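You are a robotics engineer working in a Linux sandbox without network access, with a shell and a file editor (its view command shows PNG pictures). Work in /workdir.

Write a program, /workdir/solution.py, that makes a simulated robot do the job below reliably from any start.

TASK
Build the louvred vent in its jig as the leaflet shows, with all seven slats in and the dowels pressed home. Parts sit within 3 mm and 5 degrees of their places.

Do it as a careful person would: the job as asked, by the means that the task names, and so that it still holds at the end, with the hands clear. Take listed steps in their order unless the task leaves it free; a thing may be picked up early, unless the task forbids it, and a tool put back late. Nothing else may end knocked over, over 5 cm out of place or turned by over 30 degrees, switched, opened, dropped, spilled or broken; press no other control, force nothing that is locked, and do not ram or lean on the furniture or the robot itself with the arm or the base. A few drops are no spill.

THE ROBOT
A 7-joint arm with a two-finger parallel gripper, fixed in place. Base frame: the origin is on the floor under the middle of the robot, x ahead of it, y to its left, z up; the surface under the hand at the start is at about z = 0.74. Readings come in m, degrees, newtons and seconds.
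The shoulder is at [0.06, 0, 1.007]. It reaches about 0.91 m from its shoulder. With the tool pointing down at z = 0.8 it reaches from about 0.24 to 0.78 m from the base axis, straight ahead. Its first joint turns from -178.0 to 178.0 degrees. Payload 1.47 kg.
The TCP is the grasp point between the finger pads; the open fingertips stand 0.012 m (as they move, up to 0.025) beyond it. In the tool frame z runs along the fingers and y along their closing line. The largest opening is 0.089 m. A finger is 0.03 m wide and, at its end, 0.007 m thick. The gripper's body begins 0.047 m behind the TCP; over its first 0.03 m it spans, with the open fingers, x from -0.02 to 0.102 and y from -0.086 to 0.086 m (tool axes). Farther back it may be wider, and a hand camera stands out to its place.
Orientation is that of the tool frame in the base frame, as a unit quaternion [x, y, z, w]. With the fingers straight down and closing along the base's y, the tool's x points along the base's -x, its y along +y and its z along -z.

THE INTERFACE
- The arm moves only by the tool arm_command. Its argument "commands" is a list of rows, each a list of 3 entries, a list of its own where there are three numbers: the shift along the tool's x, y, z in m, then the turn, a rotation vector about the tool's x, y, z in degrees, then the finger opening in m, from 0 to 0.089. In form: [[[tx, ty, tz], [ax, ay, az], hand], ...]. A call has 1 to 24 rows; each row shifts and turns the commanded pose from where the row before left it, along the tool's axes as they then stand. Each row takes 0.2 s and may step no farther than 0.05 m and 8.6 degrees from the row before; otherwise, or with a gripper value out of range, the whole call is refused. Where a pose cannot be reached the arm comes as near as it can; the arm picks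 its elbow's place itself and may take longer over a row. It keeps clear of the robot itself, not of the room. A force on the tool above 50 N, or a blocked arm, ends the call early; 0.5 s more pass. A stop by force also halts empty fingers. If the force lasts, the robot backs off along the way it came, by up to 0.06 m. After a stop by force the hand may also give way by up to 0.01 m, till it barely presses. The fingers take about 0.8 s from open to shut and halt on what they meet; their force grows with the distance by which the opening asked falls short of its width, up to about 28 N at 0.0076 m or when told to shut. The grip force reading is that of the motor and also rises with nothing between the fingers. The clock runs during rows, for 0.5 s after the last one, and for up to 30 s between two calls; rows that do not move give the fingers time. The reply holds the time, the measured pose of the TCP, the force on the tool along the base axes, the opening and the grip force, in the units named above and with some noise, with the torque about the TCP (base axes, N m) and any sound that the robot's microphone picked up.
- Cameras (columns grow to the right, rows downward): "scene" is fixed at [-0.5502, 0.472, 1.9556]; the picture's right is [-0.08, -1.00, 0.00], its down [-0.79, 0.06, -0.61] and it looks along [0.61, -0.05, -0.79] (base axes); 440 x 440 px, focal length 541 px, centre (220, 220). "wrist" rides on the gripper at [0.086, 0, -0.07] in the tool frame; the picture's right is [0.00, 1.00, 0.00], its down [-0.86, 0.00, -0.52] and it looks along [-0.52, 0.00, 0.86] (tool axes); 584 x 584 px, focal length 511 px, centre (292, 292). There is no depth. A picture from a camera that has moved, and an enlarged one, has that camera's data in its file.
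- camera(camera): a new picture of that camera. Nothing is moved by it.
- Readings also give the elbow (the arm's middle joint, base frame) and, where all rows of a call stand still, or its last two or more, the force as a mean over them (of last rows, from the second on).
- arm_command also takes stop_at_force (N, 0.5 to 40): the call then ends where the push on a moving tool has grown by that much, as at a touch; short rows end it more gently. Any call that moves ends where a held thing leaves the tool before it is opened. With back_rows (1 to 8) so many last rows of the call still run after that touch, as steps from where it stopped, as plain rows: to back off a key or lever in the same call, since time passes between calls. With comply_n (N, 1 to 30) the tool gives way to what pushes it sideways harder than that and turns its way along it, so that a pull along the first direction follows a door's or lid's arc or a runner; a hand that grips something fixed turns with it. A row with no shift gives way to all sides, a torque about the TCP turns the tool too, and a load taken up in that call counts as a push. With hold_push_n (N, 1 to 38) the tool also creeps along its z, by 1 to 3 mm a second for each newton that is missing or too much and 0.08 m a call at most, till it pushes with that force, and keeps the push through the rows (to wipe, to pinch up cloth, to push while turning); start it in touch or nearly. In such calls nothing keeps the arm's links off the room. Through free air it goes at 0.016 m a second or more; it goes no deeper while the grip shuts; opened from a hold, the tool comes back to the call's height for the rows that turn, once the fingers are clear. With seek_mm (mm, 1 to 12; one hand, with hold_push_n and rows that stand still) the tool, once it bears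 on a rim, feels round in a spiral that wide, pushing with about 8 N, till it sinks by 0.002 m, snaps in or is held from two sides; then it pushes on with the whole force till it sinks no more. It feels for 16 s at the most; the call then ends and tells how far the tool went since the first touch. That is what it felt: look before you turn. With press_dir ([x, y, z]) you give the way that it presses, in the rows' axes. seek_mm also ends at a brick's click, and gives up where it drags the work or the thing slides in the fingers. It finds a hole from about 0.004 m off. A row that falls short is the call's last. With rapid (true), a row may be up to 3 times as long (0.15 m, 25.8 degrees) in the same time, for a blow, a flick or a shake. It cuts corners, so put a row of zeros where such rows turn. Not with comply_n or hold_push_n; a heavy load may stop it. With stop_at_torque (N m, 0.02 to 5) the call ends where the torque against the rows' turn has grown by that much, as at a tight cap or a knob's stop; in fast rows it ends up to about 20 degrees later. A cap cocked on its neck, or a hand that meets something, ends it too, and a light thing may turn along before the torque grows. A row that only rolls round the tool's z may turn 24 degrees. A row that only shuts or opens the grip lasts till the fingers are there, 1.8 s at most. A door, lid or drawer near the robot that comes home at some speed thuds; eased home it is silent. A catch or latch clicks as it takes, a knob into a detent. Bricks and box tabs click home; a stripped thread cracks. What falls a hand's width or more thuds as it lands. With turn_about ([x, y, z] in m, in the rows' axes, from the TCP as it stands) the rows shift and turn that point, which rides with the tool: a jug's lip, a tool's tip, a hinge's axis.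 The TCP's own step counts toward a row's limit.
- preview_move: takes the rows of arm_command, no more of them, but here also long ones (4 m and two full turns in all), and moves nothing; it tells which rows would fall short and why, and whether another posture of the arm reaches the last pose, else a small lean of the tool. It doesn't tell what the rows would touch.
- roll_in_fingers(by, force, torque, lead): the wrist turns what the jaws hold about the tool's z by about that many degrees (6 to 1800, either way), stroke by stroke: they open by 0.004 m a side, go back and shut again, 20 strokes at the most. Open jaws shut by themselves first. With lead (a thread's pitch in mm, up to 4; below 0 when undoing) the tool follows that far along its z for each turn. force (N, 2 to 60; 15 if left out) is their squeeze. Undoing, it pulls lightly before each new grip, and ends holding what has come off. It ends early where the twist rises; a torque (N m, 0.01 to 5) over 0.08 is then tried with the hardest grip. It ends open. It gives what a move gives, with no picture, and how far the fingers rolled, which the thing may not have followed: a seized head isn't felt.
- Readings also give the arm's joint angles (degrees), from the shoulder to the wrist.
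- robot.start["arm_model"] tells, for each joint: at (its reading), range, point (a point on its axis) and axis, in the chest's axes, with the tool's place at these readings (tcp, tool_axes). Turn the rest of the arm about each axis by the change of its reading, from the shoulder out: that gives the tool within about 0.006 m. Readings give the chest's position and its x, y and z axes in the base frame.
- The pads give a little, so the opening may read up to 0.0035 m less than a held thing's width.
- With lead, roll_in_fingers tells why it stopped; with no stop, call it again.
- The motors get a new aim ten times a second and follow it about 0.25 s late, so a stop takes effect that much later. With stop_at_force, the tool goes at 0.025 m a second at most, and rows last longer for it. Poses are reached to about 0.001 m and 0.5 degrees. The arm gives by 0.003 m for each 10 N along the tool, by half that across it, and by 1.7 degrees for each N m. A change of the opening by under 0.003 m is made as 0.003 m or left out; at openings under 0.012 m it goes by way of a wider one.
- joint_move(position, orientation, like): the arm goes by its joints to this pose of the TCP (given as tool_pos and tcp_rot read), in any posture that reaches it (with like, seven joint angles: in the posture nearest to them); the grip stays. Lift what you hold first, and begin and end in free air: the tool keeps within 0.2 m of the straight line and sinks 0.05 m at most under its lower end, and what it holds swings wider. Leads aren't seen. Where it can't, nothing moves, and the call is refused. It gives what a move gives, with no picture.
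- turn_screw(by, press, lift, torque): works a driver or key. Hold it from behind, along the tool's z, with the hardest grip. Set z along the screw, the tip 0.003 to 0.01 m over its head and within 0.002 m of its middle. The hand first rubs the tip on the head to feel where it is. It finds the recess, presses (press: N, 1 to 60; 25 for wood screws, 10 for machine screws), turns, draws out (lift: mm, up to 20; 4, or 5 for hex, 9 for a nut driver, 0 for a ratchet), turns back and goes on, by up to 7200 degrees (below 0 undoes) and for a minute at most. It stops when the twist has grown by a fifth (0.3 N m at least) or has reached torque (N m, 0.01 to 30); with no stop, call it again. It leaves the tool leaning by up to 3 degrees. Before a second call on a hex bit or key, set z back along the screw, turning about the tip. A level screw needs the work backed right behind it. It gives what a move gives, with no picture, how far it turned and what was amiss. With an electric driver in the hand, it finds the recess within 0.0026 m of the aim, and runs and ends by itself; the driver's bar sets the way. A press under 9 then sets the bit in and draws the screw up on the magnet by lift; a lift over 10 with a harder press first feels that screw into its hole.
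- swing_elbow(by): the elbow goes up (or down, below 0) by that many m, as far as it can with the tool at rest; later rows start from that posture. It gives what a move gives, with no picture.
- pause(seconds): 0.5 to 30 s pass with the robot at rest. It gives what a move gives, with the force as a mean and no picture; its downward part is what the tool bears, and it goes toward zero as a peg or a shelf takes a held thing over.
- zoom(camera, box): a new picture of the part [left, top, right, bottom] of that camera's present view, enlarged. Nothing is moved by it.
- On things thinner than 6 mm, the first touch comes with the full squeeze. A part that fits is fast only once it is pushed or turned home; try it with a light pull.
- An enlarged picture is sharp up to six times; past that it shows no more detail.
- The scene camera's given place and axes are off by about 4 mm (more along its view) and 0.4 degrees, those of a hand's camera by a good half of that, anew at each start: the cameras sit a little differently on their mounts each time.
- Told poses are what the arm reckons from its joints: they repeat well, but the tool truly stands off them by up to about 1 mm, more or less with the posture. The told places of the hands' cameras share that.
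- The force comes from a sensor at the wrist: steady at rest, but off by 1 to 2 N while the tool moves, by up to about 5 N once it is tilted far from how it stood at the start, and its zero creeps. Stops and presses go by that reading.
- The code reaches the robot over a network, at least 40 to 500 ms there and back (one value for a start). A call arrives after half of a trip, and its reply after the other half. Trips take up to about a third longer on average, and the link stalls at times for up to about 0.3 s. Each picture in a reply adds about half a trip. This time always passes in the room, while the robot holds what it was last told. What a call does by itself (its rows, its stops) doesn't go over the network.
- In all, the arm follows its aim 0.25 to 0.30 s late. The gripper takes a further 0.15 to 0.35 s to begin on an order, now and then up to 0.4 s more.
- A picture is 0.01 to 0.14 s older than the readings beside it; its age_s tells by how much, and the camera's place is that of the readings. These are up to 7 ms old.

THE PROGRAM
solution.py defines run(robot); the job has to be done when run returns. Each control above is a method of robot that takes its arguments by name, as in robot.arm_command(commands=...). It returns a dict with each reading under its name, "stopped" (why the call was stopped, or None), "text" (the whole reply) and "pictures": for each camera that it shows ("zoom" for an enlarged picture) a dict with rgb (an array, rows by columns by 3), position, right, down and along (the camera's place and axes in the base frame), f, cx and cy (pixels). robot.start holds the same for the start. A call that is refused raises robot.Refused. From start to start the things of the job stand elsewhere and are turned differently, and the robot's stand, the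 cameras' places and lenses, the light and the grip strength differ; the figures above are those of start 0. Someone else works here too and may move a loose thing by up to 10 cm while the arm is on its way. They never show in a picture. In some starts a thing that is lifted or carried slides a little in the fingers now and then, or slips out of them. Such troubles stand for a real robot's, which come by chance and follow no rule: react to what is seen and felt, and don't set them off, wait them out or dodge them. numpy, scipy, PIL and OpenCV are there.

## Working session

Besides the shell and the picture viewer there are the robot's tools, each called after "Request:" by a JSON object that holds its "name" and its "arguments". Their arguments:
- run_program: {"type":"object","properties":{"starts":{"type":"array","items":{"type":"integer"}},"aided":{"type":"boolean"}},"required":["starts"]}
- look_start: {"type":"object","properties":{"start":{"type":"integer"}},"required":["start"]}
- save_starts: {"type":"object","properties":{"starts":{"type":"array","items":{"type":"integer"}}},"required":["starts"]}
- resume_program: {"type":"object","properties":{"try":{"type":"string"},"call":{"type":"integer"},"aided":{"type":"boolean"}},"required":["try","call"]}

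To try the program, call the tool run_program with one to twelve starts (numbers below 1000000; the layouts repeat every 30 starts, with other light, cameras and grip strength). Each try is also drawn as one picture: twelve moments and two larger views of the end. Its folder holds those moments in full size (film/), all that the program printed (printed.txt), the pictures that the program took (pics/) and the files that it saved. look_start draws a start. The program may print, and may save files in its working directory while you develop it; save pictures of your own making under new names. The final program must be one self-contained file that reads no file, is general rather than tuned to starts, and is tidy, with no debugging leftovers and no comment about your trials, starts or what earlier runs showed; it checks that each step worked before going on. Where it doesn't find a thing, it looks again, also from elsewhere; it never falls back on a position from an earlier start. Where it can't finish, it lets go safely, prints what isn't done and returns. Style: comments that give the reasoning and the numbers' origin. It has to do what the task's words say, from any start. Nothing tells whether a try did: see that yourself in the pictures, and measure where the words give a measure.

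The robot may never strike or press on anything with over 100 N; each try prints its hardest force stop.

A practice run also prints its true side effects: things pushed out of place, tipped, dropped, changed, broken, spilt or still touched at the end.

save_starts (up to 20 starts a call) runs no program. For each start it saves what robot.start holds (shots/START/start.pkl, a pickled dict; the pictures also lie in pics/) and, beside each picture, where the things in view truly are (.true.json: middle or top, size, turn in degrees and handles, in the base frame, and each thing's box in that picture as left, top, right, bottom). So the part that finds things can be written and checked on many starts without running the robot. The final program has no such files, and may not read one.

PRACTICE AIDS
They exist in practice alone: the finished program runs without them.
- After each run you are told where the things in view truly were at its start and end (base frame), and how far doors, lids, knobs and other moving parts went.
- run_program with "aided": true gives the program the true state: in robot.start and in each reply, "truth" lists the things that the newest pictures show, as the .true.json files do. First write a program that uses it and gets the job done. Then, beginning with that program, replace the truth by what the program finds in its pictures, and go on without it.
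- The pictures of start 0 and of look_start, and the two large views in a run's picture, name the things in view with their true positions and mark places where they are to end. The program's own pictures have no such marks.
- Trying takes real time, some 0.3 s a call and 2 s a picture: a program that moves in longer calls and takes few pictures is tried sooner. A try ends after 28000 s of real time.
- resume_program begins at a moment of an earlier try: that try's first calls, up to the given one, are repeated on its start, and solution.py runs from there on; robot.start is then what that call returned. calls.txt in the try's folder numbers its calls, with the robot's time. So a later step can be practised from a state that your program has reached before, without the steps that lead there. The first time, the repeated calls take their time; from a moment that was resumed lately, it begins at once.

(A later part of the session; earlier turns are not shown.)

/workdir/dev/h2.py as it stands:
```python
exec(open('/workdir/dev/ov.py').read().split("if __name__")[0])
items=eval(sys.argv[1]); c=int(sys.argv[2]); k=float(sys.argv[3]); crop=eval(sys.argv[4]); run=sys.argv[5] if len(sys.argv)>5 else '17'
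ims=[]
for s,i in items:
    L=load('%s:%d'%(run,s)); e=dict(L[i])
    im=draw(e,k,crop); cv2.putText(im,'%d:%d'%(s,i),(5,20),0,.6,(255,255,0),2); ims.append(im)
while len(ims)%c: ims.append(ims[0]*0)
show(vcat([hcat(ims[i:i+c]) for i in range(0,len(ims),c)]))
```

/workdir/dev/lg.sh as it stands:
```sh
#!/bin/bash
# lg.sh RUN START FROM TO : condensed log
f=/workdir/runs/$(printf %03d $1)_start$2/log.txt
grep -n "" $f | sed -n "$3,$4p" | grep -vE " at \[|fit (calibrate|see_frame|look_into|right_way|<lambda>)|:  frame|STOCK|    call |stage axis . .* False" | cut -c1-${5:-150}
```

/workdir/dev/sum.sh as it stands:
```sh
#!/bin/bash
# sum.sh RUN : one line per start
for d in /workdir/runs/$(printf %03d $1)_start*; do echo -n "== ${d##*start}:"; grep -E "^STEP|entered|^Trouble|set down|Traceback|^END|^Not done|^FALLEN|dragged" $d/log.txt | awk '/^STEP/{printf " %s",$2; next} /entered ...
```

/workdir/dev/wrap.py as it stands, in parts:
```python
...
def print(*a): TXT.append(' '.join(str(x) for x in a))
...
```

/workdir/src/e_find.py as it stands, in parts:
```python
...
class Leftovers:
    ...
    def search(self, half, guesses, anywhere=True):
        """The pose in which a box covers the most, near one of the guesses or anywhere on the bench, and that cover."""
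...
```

Request:
{"name": "run_program", "arguments": {"starts": [2,3,5,8,9,11,15,30]}}

```text
start 2: the program ran to its end; ended at 1791 s after 849 calls; force stops 1, the hardest at 53 N; side effects: none; picture: runs/030_start2/film.png
truly, at the start (base frame, m): jamb middle [0.411, 0.221, 0.763], turned 172.0 degrees; end rail middle [0.283, -0.209, 0.763], turned -172.0 degrees; cover strip middle [0.41, 0.365, 0.747], turned 9.0 degrees; jamb middle [0.486, 0.516, 0.763], turned -175.0 degrees; end rail middle [0.339, -0.163, 0.763], turned 7.0 degrees; cover strip middle [0.44, 0.447, 0.747], turned 2.0 degrees; slat middle [0.585, -0.178, 0.773], turned -87.0 degrees; slat middle [0.554, -0.181, 0.773], turned -87.0 degrees; slat middle [0.523, -0.179, 0.773], turned -87.0 degrees; slat middle [0.492, -0.182, 0.773], turned -87.0 degrees; slat middle [0.461, -0.186, 0.773], turned -87.0 degrees; slat middle [0.43, -0.183, 0.773], turned -87.0 degrees; slat middle [0.399, -0.187, 0.773], turned -87.0 degrees; dowel middle [0.372, -0.345, 0.745], turned -161.0 degrees; slat block middle [0.492, -0.182, 0.752], turned -87.0 degrees; leaflet middle [0.804, 0.11, 0.873], turned -87.0 degrees
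truly, at the end (base frame, m): jamb middle [0.45, -0.022, 0.775], turned 0.0 degrees; end rail middle [0.319, 0.06, 0.775], turned 180.0 degrees; cover strip middle [0.41, 0.365, 0.747], turned 9.0 degrees; jamb middle [0.45, 0.142, 0.775], turned 0.0 degrees; end rail middle [0.586, 0.053, 0.799], turned 7.0 degrees; cover strip middle [0.44, 0.447, 0.747], turned 2.0 degrees; slat middle [0.585, -0.178, 0.773], turned -87.0 degrees; slat middle [0.554, -0.181, 0.773], turned -87.0 degrees; slat middle [0.523, -0.179, 0.773], turned -87.0 degrees; slat middle [0.492, -0.182, 0.773], turned -87.0 degrees; slat middle [0.461, -0.186, 0.773], turned -87.0 degrees; slat middle [0.43, -0.183, 0.773], turned -87.0 degrees; slat middle [0.399, -0.187, 0.773], turned -87.0 degrees; dowel middle [0.372, -0.345, 0.745], turned -161.0 degrees; dowel middle [0.317, -0.334, 0.745], turned 15.0 degrees; leaflet middle [0.804, 0.11, 0.873], turned -87.0 degrees
Trouble: the left jamb is not where it was.; Trouble: the right jamb does not go in.; Trouble: the right jamb does not go in.; Trouble: the right jamb is not where it was.; Trouble: the right jamb does not go in.; Trouble: the right jamb does not go in.; Trouble: a pose was not reached.; Trouble: a pose was not reached.; Trouble: a pose was not reached.; Trouble: a pose was not reached.; Trouble: a pose was not reached.; Trouble: a pose was not reached.; Trouble: a pose was not reached.; Trouble: a pose was not reached.; Trouble: a pose was not reached.; Trouble: a pose was not reached.; Not d

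start 3: the program ran to its end; ended at 1441 s after 603 calls; force stops 0; side effects: none; picture: runs/030_start3/film.png
truly, at the start (base frame, m): jamb middle [0.239, 0.486, 0.763], turned 38.0 degrees; end rail middle [0.405, 0.096, 0.763], turned -4.0 degrees; cover strip middle [0.176, 0.629, 0.747], turned 43.0 degrees; jamb middle [0.203, 0.553, 0.763], turned -131.0 degrees; end rail middle [0.54, 0.001, 0.763], turned 29.0 degrees; cover strip middle [0.029, 0.729, 0.747], turned 178.0 degrees; slat middle [0.632, 0.269, 0.773], turned -51.0 degrees; slat middle [0.609, 0.248, 0.773], turned -51.0 degrees; slat middle [0.583, 0.231, 0.773], turned -51.0 degrees; slat middle [0.56, 0.21, 0.773], turned -51.0 degrees; slat middle [0.537, 0.189, 0.773], turned -51.0 degrees; slat middle [0.511, 0.172, 0.773], turned -51.0 degrees; slat middle [0.488, 0.151, 0.773], turned -51.0 degrees; dowel middle [0.608, 0.368, 0.745], turned 74.0 degrees; dowel middle [0.421, 0.248, 0.745], turned 157.0 degrees; dowel middle [0.669, 0.335, 0.745], turned 175.0 degrees
truly, at the end (base frame, m): jamb middle [0.289, 0.419, 0.775], turned -135.0 degrees; end rail middle [0.254, 0.268, 0.775], turned 45.0 degrees; cover strip middle [0.286, 0.422, 0.805], turned 45.0 degrees; jamb middle [0.405, 0.302, 0.775], turned -135.0 degrees; end rail middle [0.439, 0.453, 0.775], turned 45.0 degrees; cover strip middle [0.407, 0.3, 0.805], turned 45.0 degrees; slat middle [0.412, 0.427, 0.777], turned 135.0 degrees; slat middle [0.391, 0.404, 0.777], turned 135.0 degrees; slat middle [0.369, 0.382, 0.777], turned 135.0 degrees; slat middle [0.346, 0.361, 0.777], turned 135.0 degrees; slat middle [0.325, 0.339, 0.777], turned 135.0 degrees; slat middle [0.303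, 0.316, 0.777], turned 135.0 degrees; slat middle [0.281, 0.295, 0.777], turned 135.0 degrees; dowel middle [0.481, 0.374, 0.797], turned 42.0 degrees; dowel middle [0.333, 0.226, 0.797], turned -126.0 degrees; dowel middle [0.36, 0.496, 0.797], turned -129.0 degrees
Trouble: the part slipped out of the fingers.; END call 603 t 1440.2 real 2296

start 5: the program ran to its end; ended at 1675 s after 850 calls; force stops 0; side effects: none; picture: runs/030_start5/film.png
truly, at the start (base frame, m): jamb middle [0.112, 0.541, 0.763], turned -131.0 degrees; end rail middle [0.38, 0.104, 0.763], turned -142.0 degrees; cover strip middle [0.03, 0.631, 0.747], turned 45.0 degrees; jamb middle [0.069, 0.59, 0.763], turned -137.0 degrees; end rail middle [0.421, 0.166, 0.763], turned 52.0 degrees; cover strip middle [-0.012, 0.705, 0.747], turned 55.0 degrees; slat middle [0.607, 0.358, 0.773], turned -65.0 degrees; slat middle [0.579, 0.343, 0.773], turned -65.0 degrees; slat middle [0.55, 0.333, 0.773], turned -65.0 degrees; slat middle [0.523, 0.318, 0.773], turned -65.0 degrees; slat middle [0.496, 0.303, 0.773], turned -65.0 degrees; slat middle [0.466, 0.293, 0.773], turned -65.0 degrees; slat middle [0.439, 0.278, 0.773], turned -65.0 degrees; dowel middle [0.529, 0.036, 0.745], turned 99.0 degrees; dowel middle [0.62, 0.122, 0.745], turned -63.0 degrees; dowel middle [0.352, 0.25, 0.745], turned -19.0 degrees
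truly, at the end (base frame, m): jamb middle [0.218, 0.49, 0.775], turned -135.0 degrees; end rail middle [0.184, 0.339, 0.775], turned -135.0 degrees; cover strip middle [0.216, 0.493, 0.805], turned 45.0 degrees; jamb middle [0.334, 0.374, 0.775], turned -135.0 degrees; end rail middle [0.369, 0.524, 0.775], turned 45.0 degrees; cover strip middle [0.337, 0.371, 0.805], turned 45.0 degrees; slat middle [0.341, 0.498, 0.777], turned 135.0 degrees; slat middle [0.32, 0.475, 0.777], turned 135.0 degrees; slat middle [0.298, 0.453, 0.777], turned 135.0 degrees; slat middle [0.276, 0.432, 0.777], turned 135.0 degrees; slat middle [0.254, 0.41, 0.777], turned 135.0 degrees; slat middle [0.232, 0.388, 0.777], turned 135.0 degrees; slat middle [0.21, 0.366, 0.777], turned 135.0 degrees; dowel middle [0.262, 0.297, 0.797], turned 46.0 degrees; dowel middle [0.411, 0.445, 0.797], turned 51.0 degrees; dowel middle [0.29, 0.567, 0.797], turned 50.0 degrees
Trouble: the left jamb is not where it was.; Trouble: the left jamb is not where it was.; Trouble: the left jamb is not where it was.; Trouble: the part slipped out of the fingers.; Trouble: a pose was not reached.; Trouble: the part slipped out of the fingers.; END call 850 t 1675.1 real 2545

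start 8: the program ran to its end; ended at 3862 s after 1899 calls; force stops 0; side effects: none; picture: runs/030_start8/film.png
truly, at the start (base frame, m): jamb middle [0.228, 0.526, 0.763], turned -133.0 degrees; end rail middle [0.616, 0.026, 0.763], turned 42.0 degrees; cover strip middle [0.133, 0.586, 0.747], turned 47.0 degrees; jamb middle [0.195, 0.563, 0.763], turned -135.0 degrees; end rail middle [0.491, 0.204, 0.763], turned 32.0 degrees; cover strip middle [0.105, 0.737, 0.747], turned -131.0 degrees; slat middle [0.718, 0.343, 0.773], turned -46.0 degrees; slat middle [0.697, 0.32, 0.773], turned -46.0 degrees; slat middle [0.672, 0.302, 0.773], turned -46.0 degrees; slat middle [0.651, 0.279, 0.773], turned -46.0 degrees; slat middle [0.63, 0.256, 0.773], turned -46.0 degrees; slat middle [0.605, 0.237, 0.773], turned -46.0 degrees; slat middle [0.584, 0.215, 0.773], turned -46.0 degrees; dowel middle [0.382, 0.168, 0.745], turned 6.0 degrees; dowel middle [0.475, 0.105, 0.745], turned 167.0 degrees; dowel middle [0.574, 0.379, 0.745], turned -3.0 degrees
truly, at the end (base frame, m): jamb middle [0.441, 0.338, 0.776], turned 45.0 degrees; end rail middle [0.475, 0.489, 0.775], turned 45.0 degrees; cover strip middle [0.133, 0.586, 0.747], turned 47.0 degrees; jamb middle [0.324, 0.453, 0.775], turned 45.0 degrees; end rail middle [0.29, 0.303, 0.775], turned 45.0 degrees; cover strip middle [0.105, 0.737, 0.747], turned -131.0 degrees; slat middle [0.717, 0.341, 0.773], turned -46.0 degrees; slat middle [0.696, 0.318, 0.773], turned -47.0 degrees; slat middle [0.67, 0.3, 0.773], turned -47.0 degrees; slat middle [0.649, 0.277, 0.773], turned -47.0 degrees; slat middle [0.628, 0.254, 0.773], turned -47.0 degrees; slat middle [0.603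, 0.236, 0.773], turned -47.0 degrees; slat middle [0.582, 0.212, 0.773], turned -47.0 degrees; dowel middle [0.382, 0.168, 0.745], turned 6.0 degrees; dowel middle [0.475, 0.105, 0.745], turned 167.0 degrees; dowel middle [0.574, 0.379, 0.745], turned -3.0 degrees
Trouble: the left jamb is not where it was.; Trouble: the right jamb is not where it was.; Trouble: the right jamb is not where it was.; Trouble: the right jamb is not where it was.; Trouble: the right jamb is not where it was.; Trouble: the right jamb is not where it was.; Trouble: the right jamb is not where it was.; Trouble: the right jamb is not where it was.; Trouble: a pose is out of reach.; Trouble: the slat 1 does not go in.; Trouble: the slat 1 does not go in.; Trouble: the slat 1 does not go in.; Trouble: the slat is not seen in the fingers.; Trouble: the slat 1 does not go in.; Trou

start 9: the program ran to its end; ended at 1736 s after 912 calls; force stops 0; side effects: none; picture: runs/030_start9/film.png
truly, at the start (base frame, m): jamb middle [0.182, 0.61, 0.763], turned -137.0 degrees; end rail middle [0.559, 0.09, 0.763], turned 132.0 degrees; cover strip middle [0.041, 0.738, 0.747], turned 48.0 degrees; jamb middle [0.079, 0.678, 0.763], turned -141.0 degrees; end rail middle [0.33, 0.271, 0.763], turned 24.0 degrees; cover strip middle [-0.021, 0.77, 0.747], turned 43.0 degrees; slat middle [0.54, 0.424, 0.773], turned -54.0 degrees; slat middle [0.517, 0.404, 0.773], turned -54.0 degrees; slat middle [0.489, 0.389, 0.773], turned -54.0 degrees; slat middle [0.466, 0.369, 0.773], turned -54.0 degrees; slat middle [0.442, 0.349, 0.773], turned -54.0 degrees; slat middle [0.415, 0.334, 0.773], turned -54.0 degrees; slat middle [0.391, 0.314, 0.773], turned -54.0 degrees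; dowel middle [0.235, 0.276, 0.745], turned -98.0 degrees; dowel middle [0.674, 0.445, 0.745], turned 135.0 degrees; dowel middle [0.585, 0.569, 0.745], turned -126.0 degrees
truly, at the end (base frame, m): jamb middle [0.217, 0.56, 0.775], turned -135.0 degrees; end rail middle [0.369, 0.594, 0.775], turned -135.0 degrees; cover strip middle [0.215, 0.562, 0.805], turned 45.0 degrees; jamb middle [0.334, 0.444, 0.775], turned -135.0 degrees; end rail middle [0.183, 0.409, 0.775], turned -135.0 degrees; cover strip middle [0.337, 0.442, 0.805], turned -135.0 degrees; slat middle [0.342, 0.567, 0.777], turned 135.0 degrees; slat middle [0.32, 0.545, 0.777], turned 135.0 degrees; slat middle [0.298, 0.523, 0.777], turned 135.0 degrees; slat middle [0.276, 0.501, 0.777], turned 135.0 degrees; slat middle [0.254, 0.479, 0.777], turned 135.0 degrees; slat middle [0.232, 0.458, 0.777], turned 135.0 degrees; slat middle [0.21, 0.436, 0.777], turned 135.0 degrees; dowel middle [0.14, 0.488, 0.797], turned -128.0 degrees; dowel middle [0.263, 0.368, 0.797], turned 98.0 degrees; dowel middle [0.411, 0.516, 0.797], turned 40.0 degrees
Trouble: the right jamb is not where it was.; Trouble: the part slipped out of the fingers.; Trouble: the part slipped out of the fingers.; Trouble: the part slipped out of the fingers.; Trouble: the part slipped out of the fingers.; END call 912 t 1736.3 real 2608

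start 11: the program ran to its end; ended at 2002 s after 990 calls; force stops 0; side effects: none; picture: runs/030_start11/film.png
truly, at the start (base frame, m): jamb middle [0.481, 0.433, 0.763], turned 12.0 degrees; end rail middle [0.314, 0.176, 0.763], turned 173.0 degrees; cover strip middle [0.536, 0.619, 0.747], turned -1.0 degrees; jamb middle [0.491, 0.519, 0.763], turned -176.0 degrees; end rail middle [0.386, -0.098, 0.763], turned 178.0 degrees; cover strip middle [0.472, 0.689, 0.747], turned 179.0 degrees; slat middle [0.644, 0.021, 0.773], turned -101.0 degrees; slat middle [0.613, 0.025, 0.773], turned -101.0 degrees; slat middle [0.583, 0.035, 0.773], turned -101.0 degrees; slat middle [0.552, 0.039, 0.773], turned -101.0 degrees; slat middle [0.522, 0.043, 0.773], turned -101.0 degrees; slat middle [0.492, 0.053, 0.773], turned -101.0 degrees; slat middle [0.461, 0.057, 0.773], turned -101.0 degrees; dowel middle [0.656, -0.092, 0.745], turned 20.0 degrees; dowel middle [0.661, -0.171, 0.745], turned 13.0 degrees; dowel middle [0.739, -0.011, 0.745], turned -24.0 degrees
truly, at the end (base frame, m): jamb middle [0.424, 0.196, 0.788], turned -133.0 degrees; end rail middle [0.395, 0.042, 0.763], turned -134.0 degrees; cover strip middle [0.536, 0.619, 0.747], turned -1.0 degrees; jamb middle [0.543, 0.082, 0.788], turned -132.0 degrees; end rail middle [0.572, 0.235, 0.775], turned -134.0 degrees; cover strip middle [0.472, 0.689, 0.747], turned 179.0 degrees; slat middle [0.647, 0.022, 0.773], turned -101.0 degrees; slat middle [0.616, 0.026, 0.773], turned -101.0 degrees; slat middle [0.488, 0.268, 0.813], turned 86.0 degrees; slat middle [0.564, 0.033, 0.789], turned 73.0 degrees; slat middle [0.463, 0.116, 0.791], turned 136.0 degrees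; slat middle [0.442, 0.093, 0.791], turned 136.0 degrees; slat middle [0.421, 0.07, 0.791], turned 136.0 degrees; dowel middle [0.656, -0.092, 0.745], turned 20.0 degrees; dowel middle [0.661, -0.171, 0.745], turned 13.0 degrees; dowel middle [0.739, -0.011, 0.745], turned -24.0 degrees
Trouble: the slat 4 has slid too far in the fingers.; Trouble: the slat 4 is not seen in its place.; Trouble: the slat 4 does not go in.; Trouble: the slat is not where it was.; Trouble: the slat is not where it was.; Trouble: the part slipped out of the fingers.; Trouble: a pose was not reached.; Trouble: the fingers met something beside the slat.; Trouble: the slat is not where it was.; Trouble: the slat is not where it was.; Not done slat 4; END call 990 t 2002.4 real 2830

start 15: the program ran to its end; ended at 1780 s after 1002 calls; force stops 0; side effects: none; picture: runs/030_start15/film.png
truly, at the start (base frame, m): jamb middle [0.479, 0.43, 0.763], turned 8.0 degrees; end rail middle [0.403, -0.203, 0.763], turned -179.0 degrees; cover strip middle [0.5, 0.585, 0.747], turned 1.0 degrees; jamb middle [0.476, 0.529, 0.763], turned 177.0 degrees; end rail middle [0.392, 0.019, 0.763], turned 18.0 degrees; cover strip middle [0.558, 0.695, 0.747], turned 174.0 degrees; slat middle [0.647, 0.067, 0.773], turned -81.0 degrees; slat middle [0.617, 0.06, 0.773], turned -81.0 degrees; slat middle [0.586, 0.059, 0.773], turned -81.0 degrees; slat middle [0.556, 0.052, 0.773], turned -81.0 degrees; slat middle [0.525, 0.045, 0.773], turned -81.0 degrees; slat middle [0.494, 0.044, 0.773], turned -81.0 degrees; slat middle [0.464, 0.037, 0.773], turned -81.0 degrees; dowel middle [0.332, 0.128, 0.745], turned -136.0 degrees; dowel middle [0.737, 0.003, 0.745],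 turned 136.0 degrees; dowel middle [0.741, -0.101, 0.745], turned 107.0 degrees
truly, at the end (base frame, m): jamb middle [0.501, 0.342, 0.775], turned 180.0 degrees; end rail middle [0.631, 0.26, 0.775], turned 180.0 degrees; cover strip middle [0.5, 0.346, 0.805], turned 0.0 degrees; jamb middle [0.501, 0.178, 0.775], turned -180.0 degrees; end rail middle [0.369, 0.259, 0.775], turned 0.0 degrees; cover strip middle [0.501, 0.174, 0.805], turned 180.0 degrees; slat middle [0.593, 0.259, 0.777], turned 90.0 degrees; slat middle [0.562, 0.259, 0.777], turned 90.0 degrees; slat middle [0.531, 0.259, 0.777], turned 90.0 degrees; slat middle [0.5, 0.259, 0.777], turned 90.0 degrees; slat middle [0.469, 0.26, 0.777], turned 90.0 degrees; slat middle [0.438, 0.26, 0.777], turned 90.0 degrees; slat middle [0.407, 0.26, 0.777], turned 90.0 degrees; dowel middle [0.396, 0.346, 0.797], turned -179.0 degrees; dowel middle [0.606, 0.346, 0.797], turned -143.0 degrees; dowel middle [0.396, 0.174, 0.797], turned 9.0 degrees
Trouble: the slat 4 has slid too far in the fingers.; Trouble: the slat 4 does not go in.; END call 1002 t 1779.8 real 2788

start 30: the program ran to its end; ended at 1159 s after 590 calls; force stops 0; side effects: none; picture: runs/030_start30/film.png
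truly, at the start (base frame, m): jamb middle [0.227, 0.441, 0.763], turned -137.0 degrees; end rail middle [0.417, 0.106, 0.763], turned 55.0 degrees; cover strip middle [0.097, 0.594, 0.747], turned -137.0 degrees; jamb middle [0.265, 0.621, 0.763], turned 56.0 degrees; end rail middle [0.543, -0.032, 0.763], turned 167.0 degrees; cover strip middle [0.113, 0.751, 0.747], turned 45.0 degrees; slat middle [0.626, 0.286, 0.773], turned -45.0 degrees; slat middle [0.605, 0.263, 0.773], turned -45.0 degrees; slat middle [0.58, 0.244, 0.773], turned -45.0 degrees; slat middle [0.56, 0.221, 0.773], turned -45.0 degrees; slat middle [0.539, 0.197, 0.773], turned -45.0 degrees; slat middle [0.515, 0.178, 0.773], turned -45.0 degrees; slat middle [0.494, 0.155, 0.773], turned -45.0 degrees; dowel middle [0.357, 0.192, 0.745], turned 132.0 degrees; dowel middle [0.696, 0.191, 0.745], turned -138.0 degrees; dowel middle [0.744, 0.023, 0.745], turned 51.0 degrees
truly, at the end (base frame, m): jamb middle [0.288, 0.419, 0.775], turned -135.0 degrees; end rail middle [0.254, 0.268, 0.775], turned 45.0 degrees; cover strip middle [0.286, 0.421, 0.805], turned -135.0 degrees; end rail middle [0.439, 0.453, 0.775], turned -135.0 degrees; cover strip middle [0.407, 0.3, 0.805], turned -135.0 degrees; slat middle [0.412, 0.426, 0.777], turned 135.0 degrees; slat middle [0.39, 0.404, 0.777], turned 135.0 degrees; slat middle [0.369, 0.382, 0.777], turned 135.0 degrees; slat middle [0.347, 0.36, 0.777], turned 135.0 degrees; slat middle [0.324, 0.339, 0.777], turned 135.0 degrees; slat middle [0.303, 0.317, 0.777], turned 135.0 degrees; slat middle [0.281, 0.295, 0.777], turned 135.0 degrees; dowel middle [0.333, 0.226, 0.797], turned -140.0 degrees; dowel middle [0.212, 0.347, 0.797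], turned 53.0 degrees; dowel middle [0.36, 0.495, 0.797], turned -132.0 degrees; dowel middle [0.481, 0.374, 0.797], turned -145.0 degrees
END call 590 t 1158.4 real 2062
```

```bash
cd /workdir; dev/sum.sh 30 | sed 's/is not where it was/moved/g; s/ slipped out of the fingers/ slip/g; s/a pose was not reached./NR/g' | cut -c1-900;  dev/lg.sh 30 2 20 140 130 | grep -v "checked\|leftovers\|fit find_f" | head -60
```

```text
== 11:FF 0xxx 1 2 3 4 5x 6xx 7xx[slat 4 has slid too far in the fingers.]F 7ddxxx[slat 4 is not seen in its place.]F 7dxxxxxxxx[slat 4 does not go in.] 7[slat moved.] 7[slat moved.]FF 7x[part slip.]F 7[NR]dFF 7[fingers met something beside the slat.] 7[slat moved.] 7[slat moved.][Not done slat 4] END 2002.4
== 15:F 0xxx 1 2 3 4 5x 6 7xxxxx[slat 4 has slid too far in the fingers.]d 7xxxxxxxx[slat 4 does not go in.]d 7 8 9 10 11 12 13 14d 15 16d END 1779.8
== 2: 0[left jamb moved.] 0 1xxxxxxxx[right jamb does not go in.]d 1xxxxxxxx[right jamb does not go in.]d 1[right jamb moved.] 1xxxxxxxx[right jamb does not go in.]d 1xxxxxxxx[right jamb does not go in.]d 1 2 3[NR] 3[NR] 3[NR] 3[NR] 3[NR] 3[NR] 3[NR] 3[NR] 3[NR] 3[NR][Not done far rail] END 1790.7
== 3: 0 1 2 3 4 5 6 7 8 9 10 11 12 13d 14d 15[part slip.] 15 16 END 1440.2
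== 30:F 0 1 2 3 4 5 6 7 8 9 10 11 12 13d 14d 15 16 END 1158.4
== 5:F 0[left jamb moved.] 0[left jamb moved.] 0[left jamb moved.] 0[part slip.] 0 1 2 3xx 4 5 6 7 8 9 10[NR]d 10 11 12d 13d 14d 15 16[part slip.] 16 END 1675.1
== 8:F 0[left jamb moved.] 0 1[right jamb moved.] 1[right jamb moved.]F 1dd[right jamb moved.]F 1dd[right jamb moved.]F 1dd[right jamb moved.]F 1dd[right jamb moved.]F 1d[right jamb moved.]F 1[a pose is out of reach.]F 1dx 2 3 4xxxxxxxx[slat 1 does not go in.]d 4xxxxxxxx[slat 1 does not go in.]d 4xxxxxxxx[slat 1 does not go in.]d 4xx[slat is not seen in the fingers.]d 4xxxxxxxx[slat 1 does not go in.]d 4xxxxxxxx[slat 1 does not go in.]d 4xxxxxxxx[slat 1 does not go in.]d 4xxxxxxx[slat 1 has slid too far in the fingers.]d 4xxxxxxxx[slat 1 does not go in.]d 4xxxxxxxx[slat 1 does not go in.][Not done slat 1]d END 3862.0
== 9: 0x 1[right jamb moved.]F 1 2[part slip.]F 2dd 3[part slip.]F 3dd 4 5 6 7 8 9 10 11 12d 13d[part slip.] 13 14d 15 16[part slip.] 16 END 1736.3
20:TAKE stock pic 12 ['left jamb', 'right jamb']
22:STEP 0 left jamb call 34 t 70.0 real 82
24:    close see_part pic 12 [ 0.61 -1.3   0.    0.    0.   -0.07]
25:Trouble: the left jamb is not where it was.
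26:  recover call 38 w 0.0887 [ 487.   515.4  848.6 -175.1]
28:TAKE stock pic 14 ['left jamb']
38:STEP 0 left jamb call 62 t 131.7 real 156
40:    close see_part pic 22 [ 0.16 -0.37  0.    0.    0.   -0.1 ]
43:  picked left jamb grip [ -0.    -0.    19.94   0.   180.     0.  ] cost 0.0 w 0.0239
45:    grain 0.77 [-0.38 -0.33  0.25]
46:    close see_hold pic 23 None
47:    hold pic 23 True [-0.38  0.   -0.33  0.25]
51:    grain 0.78 [-0.03  0.1  -0.02]
52:    close see_hold pic 24 None
53:    hold pic 24 True [-0.03  0.    0.1  -0.02]
54:    seat error 0.2 0.4 0.2
55:  entered True aim (0, 0) drift [0. 0. 0. 0.]
59:    fit see_seated pic 25 d [ 0.76 -0.57  0.03  0.    0.   -0.03] share 0.62 n 216
61:STEP 1 right jamb call 82 t 192.6 real 216
63:    close see_part pic 26 [ 0.1  -1.07  0.    0.    0.   -0.09]
66:  picked right jamb grip [  0.     0.    19.94 180.     0.     0.  ] cost 0.0 w 0.0239
68:    grain 0.69 [ 0.06 -0.69  0.06]
69:    hold pic 27 True [ 0.05 -0.54 -0.62 -0.05]
72:    grain 0.61 [-0.12 -0.37  1.6 ]
73:    hold pic 28 True [ 0.2  -0.08 -0.    1.47]
74:    seat error 8.2 0.7 1.9
75:  entered False aim (0, 0) drift [0. 0. 0. 0.]
77:  backed out True
78:    grain 0.58 [0.02 0.15 0.25]
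79:    hold pic 29 True [ 0.05 -0.02  0.01  0.01]
82:    grain 0.55 [ 0.12 -0.08  1.64]
83:    hold pic 30 True [ 0.35 -0.02  0.06  1.66]
84:    seat error 7.8 0.7 2.0
85:  entered False aim (0, 0) drift [0. 0. 0. 0.]
87:  backed out True
88:    grain 0.66 [-0.09 -0.13  0.07]
89:    hold pic 31 True [-0.01  0.   -0.02  0.05]
92:    grain 0.58 [0.11 0.13 1.6 ]
93:    hold pic 32 True [0.3  0.02 0.09 1.5 ]
94:    seat error 7.8 2.0 2.1
95:  entered False aim (1.5, 0) drift [0. 0. 0. 0.]
97:  backed out True
98:    grain 0.64 [ 0.04 -0.16 -0.04]
99:    hold pic 33 True [ 0.02 -0.   -0.06 -0.05]
102:    grain 0.57 [0.43 0.22 1.1 ]
103:    hold pic 34 True [ 0.31 -0.01  0.04  1.34]
104:    seat error 8.1 1.7 1.7
105:  entered False aim (-1.5, 0) drift [0. 0. 0. 0.]
107:  backed out True
108:    grain 0.64 [ 0.15 -0.03 -0.19]
109:    hold pic 35 True [-0.    0.   -0.07 -0.06]
112:    grain 0.62 [0.49 0.31 1.22]
113:    hold pic 36 True [0.3  0.02 0.11 1.44]
114:    seat error 7.5 1.5 1.9
115:  entered False aim (0, 1.4) drift [0. 0. 0. 0.]
117:  backed out True
118:    grain 0.62 [-0.09 -3.25 -0.65]
119:    hold pic 37 True [-0.14 -0.03 -3.3  -0.63]
123:    grain 0.64 [0.19 0.05 0.71]
124:    hold pic 38 True [0.14 0.03 0.01 0.94]
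```

```bash
cd /workdir; n=$(grep -n "^STEP 3" runs/030_start2/log.txt | head -1 | cut -d: -f1); sed -n "$n,+32p" runs/030_start2/log.txt | cut -c1-250; echo ....; grep -n -B7 -A4 "not reached" runs/030_start5/log.txt runs/030_start11/log.txt | cut -d/ -f3 | cut -c8-230
```

```text
STEP 3 far rail call 545 t 1208.8 real 1778
    at [ 340.  -165.4  851.3   97.1] q [ -35   -9   -2  147   13   54 -143] off [-0.53 -0.09  0.01]
    close see_part pic 157 [ 0.81 -0.05  0.    0.    0.   -0.09]
    call 550 t 1221.2 F [-0.1, 0.3, 0.5] M [-0.04, -0.03, 0.01] w 0.0276 
    call 552 t 1225.0 F [-0.1, 0.3, -0.1] M [-0.03, -0.03, -0.01] w 0.018 
  picked end rail grip [ -1.67   0.    23.15 178.46   0.    23.49] cost 0.0 w 0.018
    at [581.6  31.5 859.   89.7] q [ -13   18   13  114   14   50 -101] off [ 3.37  0.48 -1.27]
    grain 0.53 [ -1.59 -45.56  -4.73]
    close see_hold pic 158 None
    hold pic 158 True [ -1.59  -0.   -45.56  -4.73]
    fit see_frame pic 158 d [ 0.2   0.45 -0.24  0.    0.    0.  ] share 0.56 n 37
    call 559 t 1238.8 F [0.0, 0.1, -0.2] M [0.0, -0.03, 0.01] w 0.018 
    call 560 t 1241.2 F [-0.1, 0.3, -0.1] M [-0.01, -0.04, 0.0] w 0.018 
    call 561 t 1245.1 F [-0.4, -1.0, 1.0] M [-0.08, 0.02, 0.04] w 0.018 stopped in row 16: the force on the tool changed by as much as was ask
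    call 562 t 1246.5 F [-0.4, -1.0, 0.7] M [-0.04, 0.03, 0.03] w 0.018 
    grain 0.85 [ 1.84  2.2  -2.27]
    close see_hold pic 159 None
    hold pic 159 True [ 1.84 -0.    2.2  -2.27]
    seat error 9.4 0.3 1.7
  entered True aim (0, 0) drift [ 0.45 -0.2  -0.24  0.  ]
    call 570 t 1258.5 F [-0.4, 1.1, 2.7] M [-0.02, 0.02, 0.01] w 0.0 stopped in row 1: the force on the tool passed its limit at 53 N (the 
    TEXT 570 [-2.8, 19.1, 10.1, 112.9, -5.3, 47.4, -79.6] ]] | stops so far: 1, the hardest at 53 N | stopped in row 1: the force on the tool passed its limit at 53 N (the readings are from after the stop); the commanded pose is now the measured one
Trouble: a pose was not reached.
  recover call 570 w 0.0 [588.3  59.4 851.6  89.8]
    call 574 t 1262.8 F [0.0, 0.3, 0.0] M [-0.02, -0.03, 0.0] w 0.0 
TAKE stock pic 161 ['end rail']
    at [ 413.7 -373.6 1086.4  -46.6] q [-45 -15  -1 126  -1  38   1] off [-0.07  0.48  0.38]
    at [ 657.9 -381.2 1086.4  -32.5] q [-36  24   4  78  -2  47   1] off [-0.09 -0.37  0.48]
    at [ 653.4 -114.2 1086.4  -10.9] q [-23   2  12 107  -1  39   1] off [-0.35  0.11  0.44]
    at [ 404.5 -109.4 1086.4  -17.6] q [-22 -48   3 148   4  48  -3] off [ 0.32 -0.69  0.14]
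    at [ 406.3  145.  1086.4   22.7] q [ 22 -44   0 146   0  47   0] off [0.14 0.29 0.15]
    at [ 654.5  149.7 1086.4   14.1] q [ 17   4  -3 106   0  40   0] off [-0.51  0.21  0.46]
    at [ 660.8  417.5 1086.4   34.8] q [30 29  6 70 -4 50  2] off [-0.01  0.    0.06]
....
-363-    fit see_seated pic 105 d [-0.    0.    0.56  0.   -0.    0.  ] share 1.00 n 70
-364-  checked, left 0.6
-365-STEP 10 slat 7 call 410 t 890.8 real 1338
-366-    at [607.6 358.1 876.4 115.7] q [ 33  41  -7  75  22  66 -97] off [-3.48 -0.18  0.44]
-367-    close see_part pic 106 [-1.08  0.46  0.    0.    0.   -0.52]
-368-    call 417 t 903.9 F [-0.5, -0.1, 0.0] M [0.02, -0.08, -0.05] w 0.0172 
-369-    call 419 t 907.4 F [-0.6, -0.4, -0.5] M [0.06, -0.09, -0.05] w 0.0067 
:370:Trouble: a pose was not reached.
-371-  recover call 423 w 0.0067 [608.8 353.4 832.2 115.4]
-372-    at [609.1 353.8 849.8 115.2] q [ 33  42  -6  77  22  62 -98] off [-0.16 -0.06 -0.04]
-373-    call 430 t 919.4 F [-0.9, -0.5, -0.3] M [0.04, -0.08, -0.04] w 0.0067 stopped in row 13: the force on the tool changed by as much as was ask
-374-    call 433 t 926.4 F [-0.9, -0.5, 0.4] M [0.03, -0.13, -0.06] w 0.0067 stopped in row 21: the force on the tool changed by as much as was ask

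-686-STEP 7 slat 4 call 824 t 1623.8 real 2444
-687-  stage axis 2 onward False 264
-688-    at [489.1 263.9 896.2 -92.9] q [ 47  39  -2  79 -27  99 143] off [-0.45  0.49 -0.26]
-689-    close see_part pic 190 [ 0.15  0.13  0.35  0.04  0.08 -0.05]
-690-    call 828 t 1637.0 F [-1.0, -0.5, -0.2] M [0.03, -0.18, 0.15] w 0.06 
-691-    call 830 t 1640.4 F [-0.7, -0.3, -0.8] M [-0.02, -0.14, 0.11] w 0.05 
-692-  picked slat grip [-5.36 19.07 -0.   84.92 35.18 35.18] cost 1.5 w 0.05
:693:Trouble: a pose was not reached.
-694-  recover call 836 w 0.05 [546.7  43.2 880.3 -10.4]
-695-    at [488.4 262.6 871.9 -93. ] q [ 46  40  -1  81 -28  96 145] off [-0.1   0.77 -0.09]
-696-    call 846 t 1667.0 F [-1.2, -0.5, 0.0] M [0.0, -0.19, 0.14] w 0.05 stopped in row 21: the force on the tool changed by as much as was ask
-697-  set down [487.1 256.6 812.6 -93.6]
```

```bash
cd /workdir; python - <<'EOF'
import glob,re,numpy as np
o=[]
for f in glob.glob('runs/030_*/log.txt')+glob.glob('runs/023_*/log.txt'):
    for i,l in enumerate(open(f)):
        m=re.search(r'off \[(.*)\]',l)
        if m:
            v=np.linalg.norm([float(x) for x in m.group(1).split()]); o.append(v)
            if v>2.2: print(f[5:16],i,l.strip()[:110])
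print(len(o),np.percentile(o,[50,90,99]))
EOF
sed -n 418,424p runs/030_start5/calls.txt | cut -c1-200; sed -n 410,415p runs/030_start5/calls.txt | cut -c1-200; OMP_NUM_THREADS=1 python dev/h2.py '[(2,157),(2,158),(2,159)]' 3 0.8 '(0,0,584,584)' 30
```

```text
030_start5/ 340 at [580.4 342.9 876.4 115.6] q [ 32  34  -5  86  21  61 -98] off [-2.26  0.06  0.66]
030_start5/ 358 at [232.7 475.9 972.9 134.8] q [ 60   5   7 111   6  62 -70] off [-2.33  0.34  1.27]
030_start5/ 365 at [607.6 358.1 876.4 115.7] q [ 33  41  -7  75  22  66 -97] off [-3.48 -0.18  0.44]
030_start11 274 at [500.8 198.3 972.6 -90. ] q [ 19   4   8 111  -7  68 120] off [0.52 0.44 2.58]
030_start11 286 at [423.8 272.8 853.4  90.2] q [ 27   0  17 146 -94  30  38] off [-0.3  -1.71  1.69]
030_start9/ 402 at [257.1 494.6 855.3 -56. ] q [  68   13   10  130  -85   38 -160] off [ 1.99  0.47 -0.85]
030_start9/ 415 at [230.9 545.  972.  134.9] q [ 63  17   9  95   4  65 -66] off [-1.85 -1.24 -0.39]
030_start9/ 427 at [279.  517.  854.9 -55.8] q [  66   17    9  125  -85   36 -162] off [ 2.34  1.03 -0.36]
030_start9/ 440 at [230.9 545.  972.  134.9] q [ 63  17   9  96   4  65 -65] off [-1.93 -1.87 -0.4 ]
030_start9/ 447 at [254.8 272.2 830.5 172.1] q [  24   25    7  121   31   87 -157] off [-1.11 -1.94 -1.13]
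030_start2/ 619 at [581.6  31.5 859.   89.7] q [ -13   18   13  114   14   50 -101] off [ 3.37  0.48 -1.27]
023_start19 206 at [267.1 510.4 972.6 135.2] q [ 61  14   5  99   5  65 -72] off [-1.23  2.22 -0.32]
023_start19 249 at [267.1 510.4 972.6 135.2] q [ 65  14   1  99   6  65 -72] off [-1.08  1.8   0.9 ]
023_start5/ 239 at [285.2 443.7 855.5 -56.3] q [  68    6    2  138  -92   32 -157] off [ 1.97  1.57 -0.98]
023_start5/ 258 at [ 294.4  237.5  832.3 -166.5] q [  30   33    3  106   16   99 -167] off [-1.51 -1.74 -0.3 ]
2157 [0.53103672 0.92726479 1.95979138]
418 905.7 s arm_command
419 907.4 s arm_command
420 908.2 s arm_command
421 909.1 s arm_command
422 910.0 s arm_command
423 910.8 s arm_command
424 911.0 s camera
410 890.9 s camera
411 895.2 s arm_command
412 896.1 s arm_command
413 897.0 s arm_command
414 897.8 s arm_command
415 898.0 s camera
```

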